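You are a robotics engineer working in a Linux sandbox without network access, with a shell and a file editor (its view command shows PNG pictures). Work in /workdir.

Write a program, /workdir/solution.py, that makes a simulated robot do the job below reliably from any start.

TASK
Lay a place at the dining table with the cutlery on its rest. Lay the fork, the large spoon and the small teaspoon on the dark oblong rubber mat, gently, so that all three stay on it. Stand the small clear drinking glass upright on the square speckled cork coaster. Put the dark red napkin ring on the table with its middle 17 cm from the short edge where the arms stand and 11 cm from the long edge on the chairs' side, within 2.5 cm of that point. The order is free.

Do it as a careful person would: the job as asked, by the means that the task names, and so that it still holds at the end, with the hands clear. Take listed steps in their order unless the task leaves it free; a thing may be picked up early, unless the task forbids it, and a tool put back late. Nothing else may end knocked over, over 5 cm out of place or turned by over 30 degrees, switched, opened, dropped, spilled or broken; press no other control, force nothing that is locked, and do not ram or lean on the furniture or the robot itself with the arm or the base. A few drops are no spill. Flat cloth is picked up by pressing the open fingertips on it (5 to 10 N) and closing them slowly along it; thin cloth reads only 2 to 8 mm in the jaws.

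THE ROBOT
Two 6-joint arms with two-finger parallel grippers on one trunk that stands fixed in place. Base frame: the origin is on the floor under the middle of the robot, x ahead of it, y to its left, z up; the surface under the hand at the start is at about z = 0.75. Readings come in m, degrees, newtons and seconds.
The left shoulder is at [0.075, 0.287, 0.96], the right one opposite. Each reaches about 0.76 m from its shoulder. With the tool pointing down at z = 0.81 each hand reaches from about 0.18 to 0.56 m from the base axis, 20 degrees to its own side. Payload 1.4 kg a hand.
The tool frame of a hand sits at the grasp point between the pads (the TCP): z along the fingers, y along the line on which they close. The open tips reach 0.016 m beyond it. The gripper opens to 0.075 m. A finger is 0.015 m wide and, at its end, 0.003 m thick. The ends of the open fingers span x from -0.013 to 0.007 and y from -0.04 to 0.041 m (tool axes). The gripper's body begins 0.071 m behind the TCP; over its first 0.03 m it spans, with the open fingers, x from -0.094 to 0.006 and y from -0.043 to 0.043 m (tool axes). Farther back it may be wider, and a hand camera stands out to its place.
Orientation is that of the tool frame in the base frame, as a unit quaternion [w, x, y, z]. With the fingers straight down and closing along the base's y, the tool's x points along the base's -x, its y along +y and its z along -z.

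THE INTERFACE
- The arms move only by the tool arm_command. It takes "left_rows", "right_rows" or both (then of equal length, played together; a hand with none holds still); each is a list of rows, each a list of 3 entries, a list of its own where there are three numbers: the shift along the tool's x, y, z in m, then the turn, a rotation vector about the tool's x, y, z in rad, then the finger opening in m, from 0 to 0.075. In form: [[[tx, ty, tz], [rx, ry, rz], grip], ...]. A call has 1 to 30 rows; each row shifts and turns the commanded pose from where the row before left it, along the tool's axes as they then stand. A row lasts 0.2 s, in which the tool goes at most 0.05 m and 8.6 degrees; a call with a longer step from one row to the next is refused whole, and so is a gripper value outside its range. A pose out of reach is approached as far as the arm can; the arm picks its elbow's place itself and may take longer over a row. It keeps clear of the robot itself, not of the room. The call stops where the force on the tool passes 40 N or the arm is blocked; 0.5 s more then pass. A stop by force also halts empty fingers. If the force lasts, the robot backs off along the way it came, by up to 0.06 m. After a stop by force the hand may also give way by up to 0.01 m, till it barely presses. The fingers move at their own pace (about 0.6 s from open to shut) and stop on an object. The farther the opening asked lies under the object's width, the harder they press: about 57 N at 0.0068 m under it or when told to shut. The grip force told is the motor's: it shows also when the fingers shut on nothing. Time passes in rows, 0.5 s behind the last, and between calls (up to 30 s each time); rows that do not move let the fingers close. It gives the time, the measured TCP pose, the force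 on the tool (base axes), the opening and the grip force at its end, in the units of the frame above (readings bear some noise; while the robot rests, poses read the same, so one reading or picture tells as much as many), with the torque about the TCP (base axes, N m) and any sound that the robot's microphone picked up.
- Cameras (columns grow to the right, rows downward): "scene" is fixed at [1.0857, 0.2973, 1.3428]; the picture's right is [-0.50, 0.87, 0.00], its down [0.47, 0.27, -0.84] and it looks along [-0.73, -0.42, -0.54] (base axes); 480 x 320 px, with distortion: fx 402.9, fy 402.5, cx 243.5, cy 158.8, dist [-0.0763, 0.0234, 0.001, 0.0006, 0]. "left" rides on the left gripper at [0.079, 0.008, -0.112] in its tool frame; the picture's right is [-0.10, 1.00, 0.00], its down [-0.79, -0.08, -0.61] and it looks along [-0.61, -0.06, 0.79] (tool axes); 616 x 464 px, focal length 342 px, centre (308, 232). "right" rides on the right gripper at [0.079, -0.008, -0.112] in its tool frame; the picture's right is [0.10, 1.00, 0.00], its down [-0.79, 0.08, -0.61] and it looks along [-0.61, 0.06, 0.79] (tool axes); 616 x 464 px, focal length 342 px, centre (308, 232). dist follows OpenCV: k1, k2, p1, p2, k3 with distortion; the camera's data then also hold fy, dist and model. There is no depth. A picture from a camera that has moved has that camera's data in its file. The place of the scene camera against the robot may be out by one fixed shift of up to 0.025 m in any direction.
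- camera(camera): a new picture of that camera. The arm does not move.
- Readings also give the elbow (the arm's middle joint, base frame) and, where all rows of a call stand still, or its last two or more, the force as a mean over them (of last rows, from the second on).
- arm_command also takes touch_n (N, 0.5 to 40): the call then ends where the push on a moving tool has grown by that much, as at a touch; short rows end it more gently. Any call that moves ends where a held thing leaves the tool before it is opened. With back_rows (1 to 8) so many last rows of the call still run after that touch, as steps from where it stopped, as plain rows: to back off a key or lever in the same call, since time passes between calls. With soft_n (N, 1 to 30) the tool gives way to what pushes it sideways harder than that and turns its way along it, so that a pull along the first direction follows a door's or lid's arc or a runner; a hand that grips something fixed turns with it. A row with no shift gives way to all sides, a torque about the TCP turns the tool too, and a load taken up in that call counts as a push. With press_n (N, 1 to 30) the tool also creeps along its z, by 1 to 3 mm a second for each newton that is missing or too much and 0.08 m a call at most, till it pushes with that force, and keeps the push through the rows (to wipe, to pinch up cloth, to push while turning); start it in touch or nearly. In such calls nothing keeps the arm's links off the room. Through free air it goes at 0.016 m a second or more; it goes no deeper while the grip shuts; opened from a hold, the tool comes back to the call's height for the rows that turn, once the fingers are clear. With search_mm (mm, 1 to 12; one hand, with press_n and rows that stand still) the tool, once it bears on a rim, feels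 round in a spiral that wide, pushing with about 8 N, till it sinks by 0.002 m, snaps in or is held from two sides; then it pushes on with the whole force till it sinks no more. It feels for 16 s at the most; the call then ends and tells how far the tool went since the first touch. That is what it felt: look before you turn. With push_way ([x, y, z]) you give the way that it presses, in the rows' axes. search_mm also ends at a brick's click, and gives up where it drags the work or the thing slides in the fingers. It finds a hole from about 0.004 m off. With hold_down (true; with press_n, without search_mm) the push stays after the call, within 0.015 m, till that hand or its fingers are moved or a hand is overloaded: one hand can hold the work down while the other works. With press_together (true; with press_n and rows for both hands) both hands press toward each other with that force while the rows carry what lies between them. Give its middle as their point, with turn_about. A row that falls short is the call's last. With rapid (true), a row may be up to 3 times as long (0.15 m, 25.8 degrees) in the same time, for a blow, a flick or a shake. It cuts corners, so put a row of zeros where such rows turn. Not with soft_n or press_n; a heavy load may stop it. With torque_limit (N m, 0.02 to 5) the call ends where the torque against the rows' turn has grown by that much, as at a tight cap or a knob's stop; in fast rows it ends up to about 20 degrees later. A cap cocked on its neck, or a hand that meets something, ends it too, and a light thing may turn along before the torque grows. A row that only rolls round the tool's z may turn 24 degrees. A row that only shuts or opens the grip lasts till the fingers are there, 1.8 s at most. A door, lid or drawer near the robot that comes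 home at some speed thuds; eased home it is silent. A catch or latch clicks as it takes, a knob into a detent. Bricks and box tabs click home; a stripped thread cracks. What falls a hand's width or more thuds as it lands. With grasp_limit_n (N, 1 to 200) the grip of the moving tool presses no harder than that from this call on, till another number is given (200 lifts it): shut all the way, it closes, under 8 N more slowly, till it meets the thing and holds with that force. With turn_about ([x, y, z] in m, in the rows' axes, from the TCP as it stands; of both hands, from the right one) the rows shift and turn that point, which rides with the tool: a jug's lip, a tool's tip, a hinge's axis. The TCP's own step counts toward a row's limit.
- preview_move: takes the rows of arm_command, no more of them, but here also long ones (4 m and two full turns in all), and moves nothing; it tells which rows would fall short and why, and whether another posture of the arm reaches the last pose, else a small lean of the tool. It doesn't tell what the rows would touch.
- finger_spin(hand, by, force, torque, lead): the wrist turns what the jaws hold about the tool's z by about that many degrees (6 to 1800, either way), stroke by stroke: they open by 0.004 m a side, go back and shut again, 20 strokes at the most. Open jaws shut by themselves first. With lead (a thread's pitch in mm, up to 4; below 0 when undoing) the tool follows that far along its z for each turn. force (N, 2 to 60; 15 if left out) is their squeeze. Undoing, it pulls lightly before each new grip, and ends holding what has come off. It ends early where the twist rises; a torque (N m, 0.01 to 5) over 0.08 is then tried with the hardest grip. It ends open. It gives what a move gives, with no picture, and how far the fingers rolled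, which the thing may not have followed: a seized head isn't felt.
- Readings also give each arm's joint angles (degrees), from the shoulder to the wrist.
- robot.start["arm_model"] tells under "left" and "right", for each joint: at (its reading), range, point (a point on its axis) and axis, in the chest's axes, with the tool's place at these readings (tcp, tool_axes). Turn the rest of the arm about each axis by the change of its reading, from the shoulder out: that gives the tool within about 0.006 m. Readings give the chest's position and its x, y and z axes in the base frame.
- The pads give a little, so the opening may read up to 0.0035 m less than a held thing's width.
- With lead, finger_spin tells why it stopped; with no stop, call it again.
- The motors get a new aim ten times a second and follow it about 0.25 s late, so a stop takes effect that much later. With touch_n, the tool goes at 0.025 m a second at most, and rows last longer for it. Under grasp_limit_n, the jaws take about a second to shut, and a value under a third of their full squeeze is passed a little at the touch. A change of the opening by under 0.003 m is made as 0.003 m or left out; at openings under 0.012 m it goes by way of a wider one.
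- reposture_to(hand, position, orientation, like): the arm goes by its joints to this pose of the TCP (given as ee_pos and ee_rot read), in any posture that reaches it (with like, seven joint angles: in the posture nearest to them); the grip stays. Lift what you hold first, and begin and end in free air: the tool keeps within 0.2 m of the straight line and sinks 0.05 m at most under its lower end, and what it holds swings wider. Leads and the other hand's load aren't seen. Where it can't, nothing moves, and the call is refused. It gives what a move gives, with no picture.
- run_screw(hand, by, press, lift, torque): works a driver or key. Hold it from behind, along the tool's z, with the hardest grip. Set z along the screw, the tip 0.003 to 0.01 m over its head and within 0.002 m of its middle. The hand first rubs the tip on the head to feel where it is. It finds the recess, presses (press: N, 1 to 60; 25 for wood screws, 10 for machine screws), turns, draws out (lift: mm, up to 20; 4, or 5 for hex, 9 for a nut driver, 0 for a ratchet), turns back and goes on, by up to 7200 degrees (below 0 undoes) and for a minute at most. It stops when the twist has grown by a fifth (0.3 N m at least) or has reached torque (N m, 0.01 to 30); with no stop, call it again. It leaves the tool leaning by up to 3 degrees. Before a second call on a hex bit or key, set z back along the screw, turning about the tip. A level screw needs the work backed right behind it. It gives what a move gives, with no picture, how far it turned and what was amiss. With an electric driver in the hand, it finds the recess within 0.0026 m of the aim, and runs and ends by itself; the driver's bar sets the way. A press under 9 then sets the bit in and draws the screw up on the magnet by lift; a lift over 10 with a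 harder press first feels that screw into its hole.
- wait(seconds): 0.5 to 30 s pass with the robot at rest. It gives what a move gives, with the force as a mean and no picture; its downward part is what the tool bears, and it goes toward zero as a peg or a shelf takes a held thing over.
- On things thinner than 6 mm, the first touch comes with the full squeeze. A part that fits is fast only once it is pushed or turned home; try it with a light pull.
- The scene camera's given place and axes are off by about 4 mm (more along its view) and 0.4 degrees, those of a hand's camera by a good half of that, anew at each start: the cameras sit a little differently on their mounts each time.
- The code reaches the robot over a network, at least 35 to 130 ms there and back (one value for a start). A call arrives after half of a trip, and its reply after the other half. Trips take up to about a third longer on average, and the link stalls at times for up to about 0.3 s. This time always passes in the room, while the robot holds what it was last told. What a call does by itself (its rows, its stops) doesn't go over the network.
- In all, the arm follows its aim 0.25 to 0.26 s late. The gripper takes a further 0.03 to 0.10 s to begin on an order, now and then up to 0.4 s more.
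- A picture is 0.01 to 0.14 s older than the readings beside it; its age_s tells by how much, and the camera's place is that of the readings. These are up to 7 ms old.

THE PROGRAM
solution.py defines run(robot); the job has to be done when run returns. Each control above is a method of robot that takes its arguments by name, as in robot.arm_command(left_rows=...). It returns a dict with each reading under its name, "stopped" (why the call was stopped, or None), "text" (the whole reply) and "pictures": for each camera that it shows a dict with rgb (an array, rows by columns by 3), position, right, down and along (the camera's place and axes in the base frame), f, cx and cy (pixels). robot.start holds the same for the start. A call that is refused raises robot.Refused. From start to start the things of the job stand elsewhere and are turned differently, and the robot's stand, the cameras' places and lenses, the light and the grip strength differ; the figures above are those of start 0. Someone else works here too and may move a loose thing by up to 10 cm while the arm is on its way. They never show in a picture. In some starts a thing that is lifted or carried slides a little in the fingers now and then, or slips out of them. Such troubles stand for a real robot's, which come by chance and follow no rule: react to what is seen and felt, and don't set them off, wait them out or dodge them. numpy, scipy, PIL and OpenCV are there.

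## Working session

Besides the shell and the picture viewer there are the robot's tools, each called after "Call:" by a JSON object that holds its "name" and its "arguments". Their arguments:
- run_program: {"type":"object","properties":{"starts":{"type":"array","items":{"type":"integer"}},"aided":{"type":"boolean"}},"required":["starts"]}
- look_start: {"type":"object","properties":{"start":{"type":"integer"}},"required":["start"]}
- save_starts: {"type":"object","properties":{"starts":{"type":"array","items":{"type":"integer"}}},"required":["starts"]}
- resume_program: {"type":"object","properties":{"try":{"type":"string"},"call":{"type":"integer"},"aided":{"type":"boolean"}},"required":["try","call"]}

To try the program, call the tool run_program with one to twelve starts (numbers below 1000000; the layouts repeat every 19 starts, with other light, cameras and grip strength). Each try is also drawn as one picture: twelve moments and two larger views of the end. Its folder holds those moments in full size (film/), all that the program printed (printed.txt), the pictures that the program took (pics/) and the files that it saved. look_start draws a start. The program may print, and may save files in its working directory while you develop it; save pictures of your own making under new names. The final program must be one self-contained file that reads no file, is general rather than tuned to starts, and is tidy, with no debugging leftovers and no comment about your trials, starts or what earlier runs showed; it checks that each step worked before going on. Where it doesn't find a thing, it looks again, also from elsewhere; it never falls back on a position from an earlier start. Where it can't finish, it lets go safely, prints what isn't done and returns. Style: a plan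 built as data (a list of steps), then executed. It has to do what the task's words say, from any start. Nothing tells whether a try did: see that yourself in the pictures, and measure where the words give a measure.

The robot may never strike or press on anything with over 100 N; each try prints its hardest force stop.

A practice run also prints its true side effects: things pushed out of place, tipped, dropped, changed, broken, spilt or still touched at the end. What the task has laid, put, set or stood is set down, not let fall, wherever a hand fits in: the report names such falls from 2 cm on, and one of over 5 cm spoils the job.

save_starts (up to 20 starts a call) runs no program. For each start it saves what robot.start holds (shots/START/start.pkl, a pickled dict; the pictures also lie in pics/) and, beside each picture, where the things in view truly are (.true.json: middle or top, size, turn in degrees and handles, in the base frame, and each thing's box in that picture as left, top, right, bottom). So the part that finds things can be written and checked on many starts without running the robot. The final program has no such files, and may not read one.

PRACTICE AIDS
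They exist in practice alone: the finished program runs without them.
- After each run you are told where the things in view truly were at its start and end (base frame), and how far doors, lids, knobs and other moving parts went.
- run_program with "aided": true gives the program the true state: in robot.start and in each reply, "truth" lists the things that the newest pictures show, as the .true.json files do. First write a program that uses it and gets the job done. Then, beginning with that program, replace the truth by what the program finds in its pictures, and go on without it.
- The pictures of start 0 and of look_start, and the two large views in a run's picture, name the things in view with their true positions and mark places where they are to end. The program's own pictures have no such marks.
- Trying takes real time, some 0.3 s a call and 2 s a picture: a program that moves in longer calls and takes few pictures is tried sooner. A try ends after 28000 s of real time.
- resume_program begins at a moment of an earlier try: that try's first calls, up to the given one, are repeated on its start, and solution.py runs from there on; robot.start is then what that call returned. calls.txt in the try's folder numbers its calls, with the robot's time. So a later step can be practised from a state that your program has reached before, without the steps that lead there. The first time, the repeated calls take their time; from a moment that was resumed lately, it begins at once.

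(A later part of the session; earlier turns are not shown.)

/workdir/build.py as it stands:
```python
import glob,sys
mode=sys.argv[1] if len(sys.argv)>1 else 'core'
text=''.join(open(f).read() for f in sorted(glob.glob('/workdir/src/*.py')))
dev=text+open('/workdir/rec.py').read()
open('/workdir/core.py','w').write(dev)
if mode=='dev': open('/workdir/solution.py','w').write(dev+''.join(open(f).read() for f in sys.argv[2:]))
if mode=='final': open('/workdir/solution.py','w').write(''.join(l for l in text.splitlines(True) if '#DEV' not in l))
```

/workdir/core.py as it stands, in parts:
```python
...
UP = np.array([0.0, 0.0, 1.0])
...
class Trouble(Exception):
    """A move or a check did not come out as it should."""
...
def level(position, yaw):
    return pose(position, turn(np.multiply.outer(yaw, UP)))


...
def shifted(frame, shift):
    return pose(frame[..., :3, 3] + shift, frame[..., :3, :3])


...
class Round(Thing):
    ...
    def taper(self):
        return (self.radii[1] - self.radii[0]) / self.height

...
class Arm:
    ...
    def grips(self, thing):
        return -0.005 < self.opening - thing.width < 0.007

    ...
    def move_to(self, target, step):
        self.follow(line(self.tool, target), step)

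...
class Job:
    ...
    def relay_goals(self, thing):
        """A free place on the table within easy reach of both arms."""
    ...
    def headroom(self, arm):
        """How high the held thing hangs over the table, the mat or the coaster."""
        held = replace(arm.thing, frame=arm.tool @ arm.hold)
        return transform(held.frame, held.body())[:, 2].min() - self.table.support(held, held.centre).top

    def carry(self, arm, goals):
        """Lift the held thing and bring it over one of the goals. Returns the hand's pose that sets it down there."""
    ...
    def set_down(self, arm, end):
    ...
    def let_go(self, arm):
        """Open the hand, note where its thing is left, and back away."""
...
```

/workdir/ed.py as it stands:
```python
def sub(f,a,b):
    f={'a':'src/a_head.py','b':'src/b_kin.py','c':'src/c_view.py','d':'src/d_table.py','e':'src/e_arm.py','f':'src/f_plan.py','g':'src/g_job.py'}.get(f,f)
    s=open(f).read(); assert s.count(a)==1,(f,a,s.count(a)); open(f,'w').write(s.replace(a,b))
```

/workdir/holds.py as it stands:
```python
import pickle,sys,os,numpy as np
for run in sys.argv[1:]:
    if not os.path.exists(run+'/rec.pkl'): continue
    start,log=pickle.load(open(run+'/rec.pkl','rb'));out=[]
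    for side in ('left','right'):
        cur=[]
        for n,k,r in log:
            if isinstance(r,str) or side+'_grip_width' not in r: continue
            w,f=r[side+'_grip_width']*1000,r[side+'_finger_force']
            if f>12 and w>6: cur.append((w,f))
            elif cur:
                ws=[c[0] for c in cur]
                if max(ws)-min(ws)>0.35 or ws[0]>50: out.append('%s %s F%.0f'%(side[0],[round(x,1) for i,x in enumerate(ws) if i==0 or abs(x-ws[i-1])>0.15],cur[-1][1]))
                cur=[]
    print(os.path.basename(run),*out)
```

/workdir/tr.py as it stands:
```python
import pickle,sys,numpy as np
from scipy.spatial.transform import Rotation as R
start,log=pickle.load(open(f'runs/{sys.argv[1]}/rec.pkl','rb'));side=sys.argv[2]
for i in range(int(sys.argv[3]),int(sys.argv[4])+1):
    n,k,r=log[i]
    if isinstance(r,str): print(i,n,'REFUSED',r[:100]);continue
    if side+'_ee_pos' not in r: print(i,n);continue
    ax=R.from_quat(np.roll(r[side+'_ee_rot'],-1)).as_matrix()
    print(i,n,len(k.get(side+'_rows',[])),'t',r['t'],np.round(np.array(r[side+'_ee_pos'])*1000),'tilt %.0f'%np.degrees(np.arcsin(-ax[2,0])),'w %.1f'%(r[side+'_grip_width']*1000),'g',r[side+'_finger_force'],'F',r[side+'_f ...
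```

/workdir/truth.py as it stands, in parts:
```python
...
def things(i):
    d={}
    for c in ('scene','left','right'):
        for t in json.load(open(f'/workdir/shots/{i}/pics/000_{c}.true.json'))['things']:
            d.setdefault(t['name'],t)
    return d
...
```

```bash
cd /workdir && python3 tr.py 021_start48 left 212 236; python3 holds.py runs/018_* runs/019_* runs/021_*; grep -v "locate .* 1[2-4] " runs/021_start70/dev.txt | sed -n '95,260p' | cut -c1-170
```

```text
212 arm_command 1 t 284.8 [604.  91. 836.] tilt 32 w 74.5 g 0.0 F [-7.9, 3.8, -1.1]  
213 arm_command 1 t 285.6 [614.  87. 850.] tilt 35 w 74.5 g 0.0 F [8.8, -2.6, 0.1]  
214 arm_command 1 t 286.4 [609.  89. 844.] tilt 33 w 74.5 g 0.0 F [-9.7, 4.0, 0.7]  
215 wait 0 t 287.5 [609.  89. 844.] tilt 33 w 74.5 g 0.0 F [-3.5, 2.6, 0.1]  
216 camera
217 arm_command 6 t 289.5 [612.  88. 829.] tilt 33 w 74.5 g 0.3 F [-2.3, 1.7, 2.6]  
218 arm_command 2 t 291.3 [614.  88. 830.] tilt 34 w 56.8 g 24.6 F [6.5, -2.7, 2.3]  
219 arm_command 6 t 293.2 [614.  89. 856.] tilt 34 w 56.8 g 24.6 F [0.3, 0.3, -4.5]  
220 preview_move
221 arm_command 7 t 295.5 [561. 104. 862.] tilt 35 w 63.9 g 0.3 F [7.2, -2.0, -0.3]  
222 arm_command 2 t 296.9 [560. 104. 861.] tilt 35 w 53.7 g 25.2 F [6.1, -2.5, -0.6]  
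223 preview_move
224 arm_command 22 t 302.2 [ 308. -159.  863.] tilt 33 w 53.7 g 25.1 F [-2.1, 5.1, -1.0]  thud, thud, thud
225 arm_command 6 t 304.1 [ 307. -167.  864.] tilt 35 w 53.4 g 24.3 F [1.9, -1.0, 6.1]  
226 arm_command 1 t 305.0 [ 307. -169.  862.] tilt 36 w 53.4 g 23.9 F [1.0, 1.2, 10.4]  
227 arm_command 1 t 305.8 [ 307. -167.  862.] tilt 35 w 53.4 g 23.6 F [-1.5, 5.3, 8.6]  
228 arm_command 1 t 306.6 [ 307. -168.  862.] tilt 35 w 53.4 g 23.0 F [-0.5, 4.4, 8.4]  
229 arm_command 1 t 307.5 [ 307. -168.  862.] tilt 35 w 53.4 g 23.6 F [0.9, 3.3, 9.5]  
230 arm_command 11 t 310.3 [ 308. -183.  866.] tilt 40 w 53.0 g 22.2 F [-0.9, 1.3, 7.2]  
231 arm_command 2 t 311.6 [ 310. -178.  849.] tilt 38 w 68.3 g 0.3 F [0.1, -0.3, 2.6]  
232 arm_command 8 t 313.9 [ 311. -158.  906.] tilt 37 w 68.0 g 0.0 F [1.6, -5.6, -2.2]  
233 wait 0 t 315.0 [ 311. -158.  906.] tilt 37 w 68.0 g 0.1 F [0.1, -2.3, -0.7]  
234 camera
235 preview_move
236 arm_command 5 t 321.1 [ 327. -148.  904.] tilt 51 w 75.1 g 0.2 F [-4.0, 3.7, -0.1]  
018_start38 l [56.9] F22
018_start39 l [56.0] F22
018_start41 r [57.2] F21
018_start42 l [55.5] F23
018_start43 l [57.1] F26
018_start44 l [56.5, 56.7] F23
019_start40 l [56.8] F21
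019_start46 l [56.6] F22 l [11.4, 11.0] F55
019_start47 l [55.7] F22
019_start48 l [56.8, 56.4] F24
019_start49 l [55.9] F23 r [57.0] F21
019_start53 l [56.4] F26
019_start54 l [56.3] F26
019_start55 l [57.0] F24
019_start64 l [54.9] F22
019_start69 l [56.7] F22
019_start71 l [57.0] F24
021_start46 l [46.0, 45.6] F27 l [57.0] F22 l [56.6] F21
021_start48 l [45.9, 44.5] F24 l [56.8] F25 l [53.7, 53.4, 53.0] F22 l [56.8] F25
021_start49 l [56.2] F22 r [57.0] F22
021_start56 l [56.9] F25 l [56.6] F24
021_start64 l [54.9] F21 l [58.8, 58.1] F27 l [54.6] F26
021_start70 l [56.4] F22 l [55.0, 54.5, 54.2] F22 l [54.9] F21 l [56.6] F22
choose fork ['9.6', '8.4', '13.6', '17.5']
choose teaspoon ['8.0', '9.6', '12.0', '18.4']
choose ring ['0.8', '0.0']
== ring right  yaw -60 tilt 0
travel left 95 top 0.980
travel right 60 top 0.980
  locate ring 1 ['1.00+0.15'] [-0.7  7.8]
near d[-0.2, 0.4, -0.2] r[0.1, 0.1, -0.2] F[2, -1, 1] w65.8
  locate ring 1 ['1.00+0.15'] [-0.2  0.9]
near d[0.2, -0.2, 0.5] r[-0.1, 0.0, -0.1] F[-1, 0, 0] w65.8
  locate ring 1 ['1.00+0.15'] [ 0.5 -0.4]
near d[0.8, 0.4, 1.2] r[-0.1, 0.0, -0.2] F[0, -1, 1] w65.8
down d[0.8, 0.4, 1.2] r[-0.1, 0.0, -0.2] F[0, -1, 1] w65.8
shut d[-0.2, -0.2, -0.5] r[0.0, -0.1, -0.1] F[-1, 0, 2] w46.5
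travel right 11 top 0.796
near d[-0.5, 0.3, 0.7] r[-0.0, -0.4, -0.1] F[4, 2, 0] w46.5
down d[0.3, 0.9, -0.1] r[0.1, -0.2, -0.1] F[0, 0, 2] w46.5
  locate ring 1 ['1.00+0.15'] [1.1 0.6]
choose fork ['9.6', '8.4', '13.6', '17.5']
choose teaspoon ['8.0', '9.6', '12.0', '18.4']
choose glass ['2.1', 'inf']
== glass left  yaw -20 tilt 49
travel right 60 top 0.980
travel left 90 top 0.978
  locate glass 1 ['0.93+0.15'] [-1.1 -3.7]
near d[0.7, -0.5, 0.9] r[0.0, -0.2, 0.2] F[-2, 1, -1] w74.9
  locate glass 1 ['0.87+0.15'] [-3.6  3.6]
near d[0.3, -0.6, 0.0] r[-0.0, -0.1, 0.0] F[-11, 3, 0] w74.9
  locate glass 1 ['0.74+0.15', '0.72-0.15', '0.36-0.15'] [ 7.7 -1.3]
near d[0.4, -0.6, 0.1] r[-0.1, -0.1, -0.3] F[-5, 1, -1] w74.9
down d[0.4, -0.6, 0.1] r[-0.1, -0.1, -0.3] F[-5, 1, -1] w74.9
shut d[0.8, -0.4, 0.6] r[-0.0, -0.2, -0.2] F[5, -1, 0] w56.4
DROPPED glass 5 [630. 147. 833.] None
!! 345 dropped but still between the fingers
travel left 97 top 0.848
  locate glass 1 ['0.65+0.15', '0.68-0.15', '0.00-0.15'] [ -0.9 -15.5]
choose fork ['9.6', '8.4', '13.6', '17.5']
choose teaspoon ['8.0', '9.6', '12.0', '18.4']
choose glass ['3.3', '8.3']
== glass left  yaw -112 tilt 49
travel left 13 top 0.882
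  locate glass 1 ['0.60+0.15', '0.60-0.15', '0.00-0.15'] [-3.8 -4.7]
near d[-1.0, -0.1, -1.2] r[0.1, -0.0, -0.3] F[-3, 4, -3] w74.9
  locate glass 1 ['0.74+0.15', '0.74-0.15', '0.44-0.15'] [3.2 3.9]
near d[-0.8, -0.6, 0.6] r[0.0, -0.1, -0.1] F[2, -3, -2] w74.9
  locate glass 1 ['0.62+0.15', '0.62-0.15', '0.52-0.15'] [ -4.1 -12.6]
near d[-1.3, 0.4, -1.4] r[0.1, 0.7, 0.4] F[1, -2, -2] w74.9
down d[-1.3, 0.4, -1.4] r[0.1, 0.7, 0.4] F[1, -2, -2] w74.9
shut d[-0.4, 1.3, -1.7] r[0.3, 0.7, 0.5] F[-1, -2, 0] w54.9
travel left 148 top 0.851
  locate coaster 1 ['0.48+0.15', '0.43-0.15', '0.37-0.15'] [-9.3 -1.9]
near d[-1.1, -0.1, -1.0] r[-0.1, -0.0, 0.3] F[3, -2, -5] w54.9
down d[-3.9, 0.3, -5.3] r[0.0, 0.7, -0.0] F[-1, 1, 3] w54.9
  locate coaster 1 ['0.46+0.15', '0.47-0.15', '0.42-0.15'] [ 1.  -5.5]
  locate coaster 1 ['0.32-0.15', '0.00+0.15'] [ 96.3 -82.6]
!!! 394 the coaster is not to be seen where it was
  loose fork [('0.69+0.15', [394.0, -41.0, 753.0], [1.0, -12.0]), ('0.68+0.05', [394.0, -41.0, 752.0], [1.0, -12.0])]
  loose spoon [('0.54-0.10', [399.0, -56.0, 754.0], [-2.0, 9.0]), ('0.43+0.00', [399.0, -58.0, 750.0], [-0.0, 0.0])]
  loose teaspoon [('0.74+0.15', [438.0, 93.0, 750.0], [0.0, 0.0]), ('0.75+0.05', [437.0, 93.0, 751.0], [-0.0, 1.0])]
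  loose glass [('0.66+0.15', [308.0, 208.0, 756.0], [0.0, -0.0]), ('0.62+0.05', [309.0, 210.0, 757.0], [2.0, -1.0])]
  loose spoon [('0.55-0.10', [399.0, -57.0, 753.0], [-2.0, 9.0]), ('0.43+0.00', [399.0, -58.0, 750.0], [-0.0, 0.0])]
survey [7, 6] {'table': [237, -260], 'mat': [410, 27], 'coaster': [320, 218], 'pill box': [471, 425], 'fork': [394, -42], 'teaspoon': [437, 93], 'ring': [410, -152], 'gla
choose fork ['9.6', '8.4', '13.7', '17.6']
choose teaspoon ['8.0', '9.6', '12.0', '18.5']
choose glass ['0.0', '8.7']
== glass left  yaw 71 tilt 0
travel left 69 top 0.976
  locate glass 1 ['0.62+0.15', '0.68-0.15', '0.29-0.15'] [-4.4 -6.3]
near d[-2.5, -0.5, -3.5] r[0.3, 0.6, 0.1] F[-4, 1, 1] w74.8
  locate glass 1 ['0.60+0.15', '0.76-0.15', '0.44-0.15'] [-1.5 -2.7]
near d[0.8, -0.6, 0.1] r[0.0, 0.1, 0.2] F[-2, 0, -2] w74.8
  locate glass 1 ['0.49+0.15', '0.61-0.15', '0.51-0.15'] [0.5 0.1]
near d[-0.5, 0.1, -0.8] r[-0.1, 0.2, -0.2] F[0, 0, -2] w74.8
down d[-0.5, 0.1, -0.8] r[-0.1, 0.2, -0.2] F[0, 0, -2] w74.8
shut d[1.0, -0.2, 0.6] r[-0.0, -0.1, -0.1] F[0, 0, 0] w56.6
travel left 9 top 0.839
  locate coaster 1 ['0.89+0.15'] [-1.7 -0.3]
near d[0.7, -0.2, -0.2] r[0.1, 0.0, 0.3] F[-1, 0, -3] w56.6
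down d[-2.8, -0.2, -0.5] r[0.1, 0.4, -0.1] F[-1, 0, 7] w56.6
  locate coaster 1 ['0.92+0.15'] [ 0.4 -0.7]
  locate glass 1 ['0.53+0.15', '0.46-0.15', '0.42-0.15'] [2.6 0.2]
choose fork ['9.6', '8.4', '13.7', '17.3']
choose teaspoon ['8.0', '9.6', '12.0', '18.5']
== teaspoon left  yaw 4 tilt 0
travel left 64 top 0.889
  locate teaspoon 1 ['1.00+0.15'] [-1.9 -2.2]
near d[0.2, 0.5, 0.2] r[0.1, 0.0, 0.1] F[7, -4, -2] w24.6
  locate teaspoon 1 ['0.99+0.15'] [0.8 1. ]
near d[-0.2, -0.2, 0.3] r[0.1, 0.1, 0.0] F[0, 0, -2] w24.6
down d[-1.5, -2.4, 8.6] r[-0.3, -0.0, -0.2] F[1, 1, 8] w24.5
!! 495 the teaspoon was not gripped
  locate teaspoon 1 ['1.00+0.15'] [0.3 0.1]
choose fork ['9.6', '8.4', '13.7', '17.3']
choose teaspoon ['8.4', '9.6', '12.5', '18.5']
== fork right  yaw -1 tilt 16
travel left 64 top 0.980
travel right 66 top 0.981
  locate fork 1 ['0.70+0.15', '0.67-0.15', '0.67-0.15'] [-2.1  1. ]
near d[0.4, 0.3, 0.9] r[0.2, -0.1, -0.0] F[-2, 0, 2] w27.9
  locate fork 1 ['0.67+0.15', '0.62-0.15', '0.30-0.15'] [-1.3 -1.3]
near d[0.1, -0.5, 0.1] r[-0.1, -0.1, -0.3] F[1, 1, 2] w27.9
down d[-1.1, -0.7, 0.9] r[-0.3, 0.1, 0.1] F[-3, -2, 5] w28.1
!! 512 the fork was not gripped
  locate fork 1 ['0.99+0.15'] [ 2.5 10.3]
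choose fork ['16.5', '16.5', '20.6', '24.1']
choose teaspoon ['8.4', '9.6', '12.5', '18.5']
== teaspoon left  yaw 3 tilt 16
travel right 65 top 0.980
travel left 61 top 0.977
  locate teaspoon 1 ['0.96+0.15'] [0.3 1.9]
near d[0.8, 0.3, -0.3] r[0.0, -0.0, 0.0] F[-3, 0, -1] w24.0
  locate teaspoon 1 ['1.00+0.15'] [0.4 1.8]
near d[-0.2, -0.2, -0.3] r[-0.2, 0.1, 0.0] F[3, -2, -1] w24.0
down d[-3.1, -1.1, 7.7] r[0.1, 0.3, -0.2] F[-5, 3, 9] w23.9
!! 534 the teaspoon was not gripped
  locate teaspoon 1 ['1.00+0.15'] [0.5 5. ]
choose fork ['16.5', '16.5', '20.6', '24.1']
choose teaspoon ['4.9', '4.9']
== teaspoon left  yaw -1 tilt 32
travel left 17 top 0.845
  locate teaspoon 1 ['1.00+0.15'] [0.3 0.6]
near d[0.4, 0.1, 0.3] r[-0.0, -0.1, -0.2] F[2, -1, -2] w25.0
  locate teaspoon 1 ['1.00+0.15'] [0.9 1. ]
near d[-1.1, -0.4, -1.1] r[0.0, -0.1, -0.3] F[4, -3, -2] w25.0
down d[-4.3, 0.5, -3.6] r[0.5, 0.7, -0.1] F[-7, 3, 8] w24.9
shut d[-0.7, -3.2, -3.6] r[-0.4, -0.1, -0.3] F[-3, 1, 6] w9.3
travel left 23 top 0.798
  locate mat 1 ['0.92+0.15'] [ 1.6 -3.3]
near d[-1.4, 0.4, -0.9] r[-0.2, 0.2, -0.0] F[2, -1, -2] w9.3
down d[-3.4, -0.1, 0.7] r[0.1, 0.2, -0.1] F[-4, 4, 6] w9.3
  locate mat 1 ['0.85+0.15'] [ 0.7 -1.2]
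  locate teaspoon 1 ['1.00+0.15'] [ 3.1 -1.4]
choose fork ['inf', 'inf', 'inf', 'inf']
travel left 15 top 0.987
  loose fork [('0.72+0.15', [393.0, -37.0, 753.0], [1.0, -12.0]), ('0.76+0.05', [392.0, -38.0, 754.0], [-0.0, -21.0])]
  loose glass [('0.74+0.15', [323.0, 226.0, 756.0], [-0.0, 0.0]), ('0.76+0.05', [322.0, 225.0, 758.0], [-1.0, 0.0])]
survey [7, 6] {'table': [238, -260], 'mat': [410, 27], 'coaster': [320, 219], 'pill box': [471, 426], 'fork': [393, -37], 'spoon': [404, -64], 'ring': [410, -151], 'glass
choose fork ['12.8', '12.8', '16.9', 'inf']
choose spoon ['2.9', '2.9']
== spoon left  yaw 6 tilt 32
travel right 16 top 0.989
travel left 108 top 0.976
  locate spoon 1 ['0.99+0.15'] [-2.4 -3.5]
near d[-0.7, -2.2, -0.7] r[-0.5, 0.3, -0.1] F[4, -6, -1] w28.8
  locate spoon 1 ['0.98+0.15'] [0.3 0.6]
near d[-2.5, -0.7, -1.0] r[0.3, 0.3, -0.4] F[2, 0, -3] w28.8
down d[-4.4, -0.6, -3.6] r[0.5, 0.4, -0.5] F[-1, 1, 6] w28.7
shut d[-1.6, -5.4, -3.9] r[-0.9, -0.3, -0.4] F[-1, 0, 4] w11.3
travel left 22 top 0.798
  locate mat 1 ['0.93+0.15'] [-1.8 -1.6]
near d[-0.5, -0.9, -0.7] r[0.0, 0.1, -0.3] F[2, -3, -2] w11.3
down d[-1.9, -0.9, -0.6] r[-0.1, 0.2, 0.1] F[-2, 1, 4] w11.3
  locate mat 1 ['0.84+0.15'] [ 2.1 -2.2]
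  locate spoon 1 ['0.99+0.15'] [ 1.1 -1.1]
choose fork ['16.5', '16.5', '20.6', 'inf']
== fork left  yaw 1 tilt 32
travel left 13 top 0.845
  locate fork 1 ['0.95+0.15'] [-6.7 -3.2]
near d[-0.3, -0.5, -1.0] r[-0.0, -0.1, 0.0] F[3, -5, -1] w24.3
  locate fork 1 ['0.94+0.15'] [-2.8  1.1]
near d[-1.1, 0.0, -0.2] r[0.2, 0.3, 0.1] F[3, -3, -2] w24.3
down d[-5.6, 2.3, 6.4] r[0.8, 0.7, -0.4] F[-6, 5, 9] w24.4
!! 678 the fork was not gripped
  locate fork 1 ['0.96+0.15'] [ 4.2 -2.6]
choose fork ['13.3', '12.8', '17.3', 'inf']
== fork right  yaw 0 tilt 32
```

```bash
cd /workdir && cp -r src src_v4 && cat ed.py && python3 - <<'EOF'
from ed import sub
sub('e','''            if self.thing and self.thing.taper and self.opening > self.span + 0.001:
                sunk, self.span = (self.opening - self.span) / (2 * self.thing.taper), self.opening
                self.hold = self.hold @ level(-sunk * UP, 0.0)
''','''            if self.thing and self.span and abs(self.opening - self.span) > 0.0015:
                self.span = None
                raise Trouble(f"the {self.thing.name} has slid in the fingers")
''')
sub('e','''        self.span = 0.0                     # the opening to which self.hold belongs
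''','''        self.span = None                    # the opening at which it was gripped, as long as it has not slid
''')
sub('c','''    taper = 0.0                     # how far its sides lean outward, per height
''','')
sub('c','''    def taper(self):
        return''','''    def taper(self):
        """How far its wall leans outward, per height."""
        return''')
sub('g','''        """After a trouble: if the hand still holds a thing, set it down at a free place or else right below."""
        if arm.thing and arm.grips(arm.thing):
            try:
                return self.set_down(arm, self.carry(arm, self.relay_goals(arm.thing)))
            except self.troubles:
                if arm.thing and arm.grips(arm.thing):
                    arm.move_to(shifted(arm.tool, -self.headroom(arm) * UP), 0.004)
        self.let_go(arm)
''','''        """After a trouble, set down what the hand still holds: at a free place if it sits well, else right below."""
        with suppress(*self.troubles):
            if arm.thing and arm.grips(arm.thing) and arm.span:
                return self.set_down(arm, self.carry(arm, self.relay_goals(arm.thing)))
        with suppress(*self.troubles):
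            if arm.thing and arm.grips(arm.thing):
                arm.load = 0.0
                arm.move_to(shifted(arm.tool, -self.headroom(arm) * UP), 0.004)
        self.let_go(arm)
''')
sub('d','''        mat, chain = self.things["mat"], views[0].chain
        for first in views:
''','''        mat, chain = self.things["mat"], views[0].chain
        error = chain.error
        for first in views:
''')
sub('d','''        raise Trouble("the mat was not found")
''','''        mat.frame, chain.error = None, error
        raise Trouble("the mat was not found")
''')
EOF
grep -n "taper" src/*; python3 build.py dev; awk 'length>120' src/* | grep -v '#DEV' | head
```

```text
def sub(f,a,b):
    f={'a':'src/a_head.py','b':'src/b_kin.py','c':'src/c_view.py','d':'src/d_table.py','e':'src/e_arm.py','f':'src/f_plan.py','g':'src/g_job.py'}.get(f,f)
    s=open(f).read(); assert s.count(a)==1,(f,a,s.count(a)); open(f,'w').write(s.replace(a,b))
src/c_view.py:251:    """An upright thing with a round, perhaps tapering wall."""
src/c_view.py:259:    def taper(self):
src/c_view.py:266:        (x, y, z), taper = np.split(offset, 3, -1), self.taper
src/c_view.py:267:        half = np.arccos(np.clip((self.radii[0] + taper * z) / (np.hypot(x, y) + 1e-9), -1, 1))
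src/c_view.py:274:        points = outward * (self.radii[0] + taper * heights + margin) + heights * UP
src/c_view.py:275:        tangents = senses * np.cross(UP, outward) + rising * (UP + taper * outward)
src/c_view.py:292:        lying = pose([-half, 0, foot + self.wall], turn([0, np.pi / 2 - self.taper, 0]))
```

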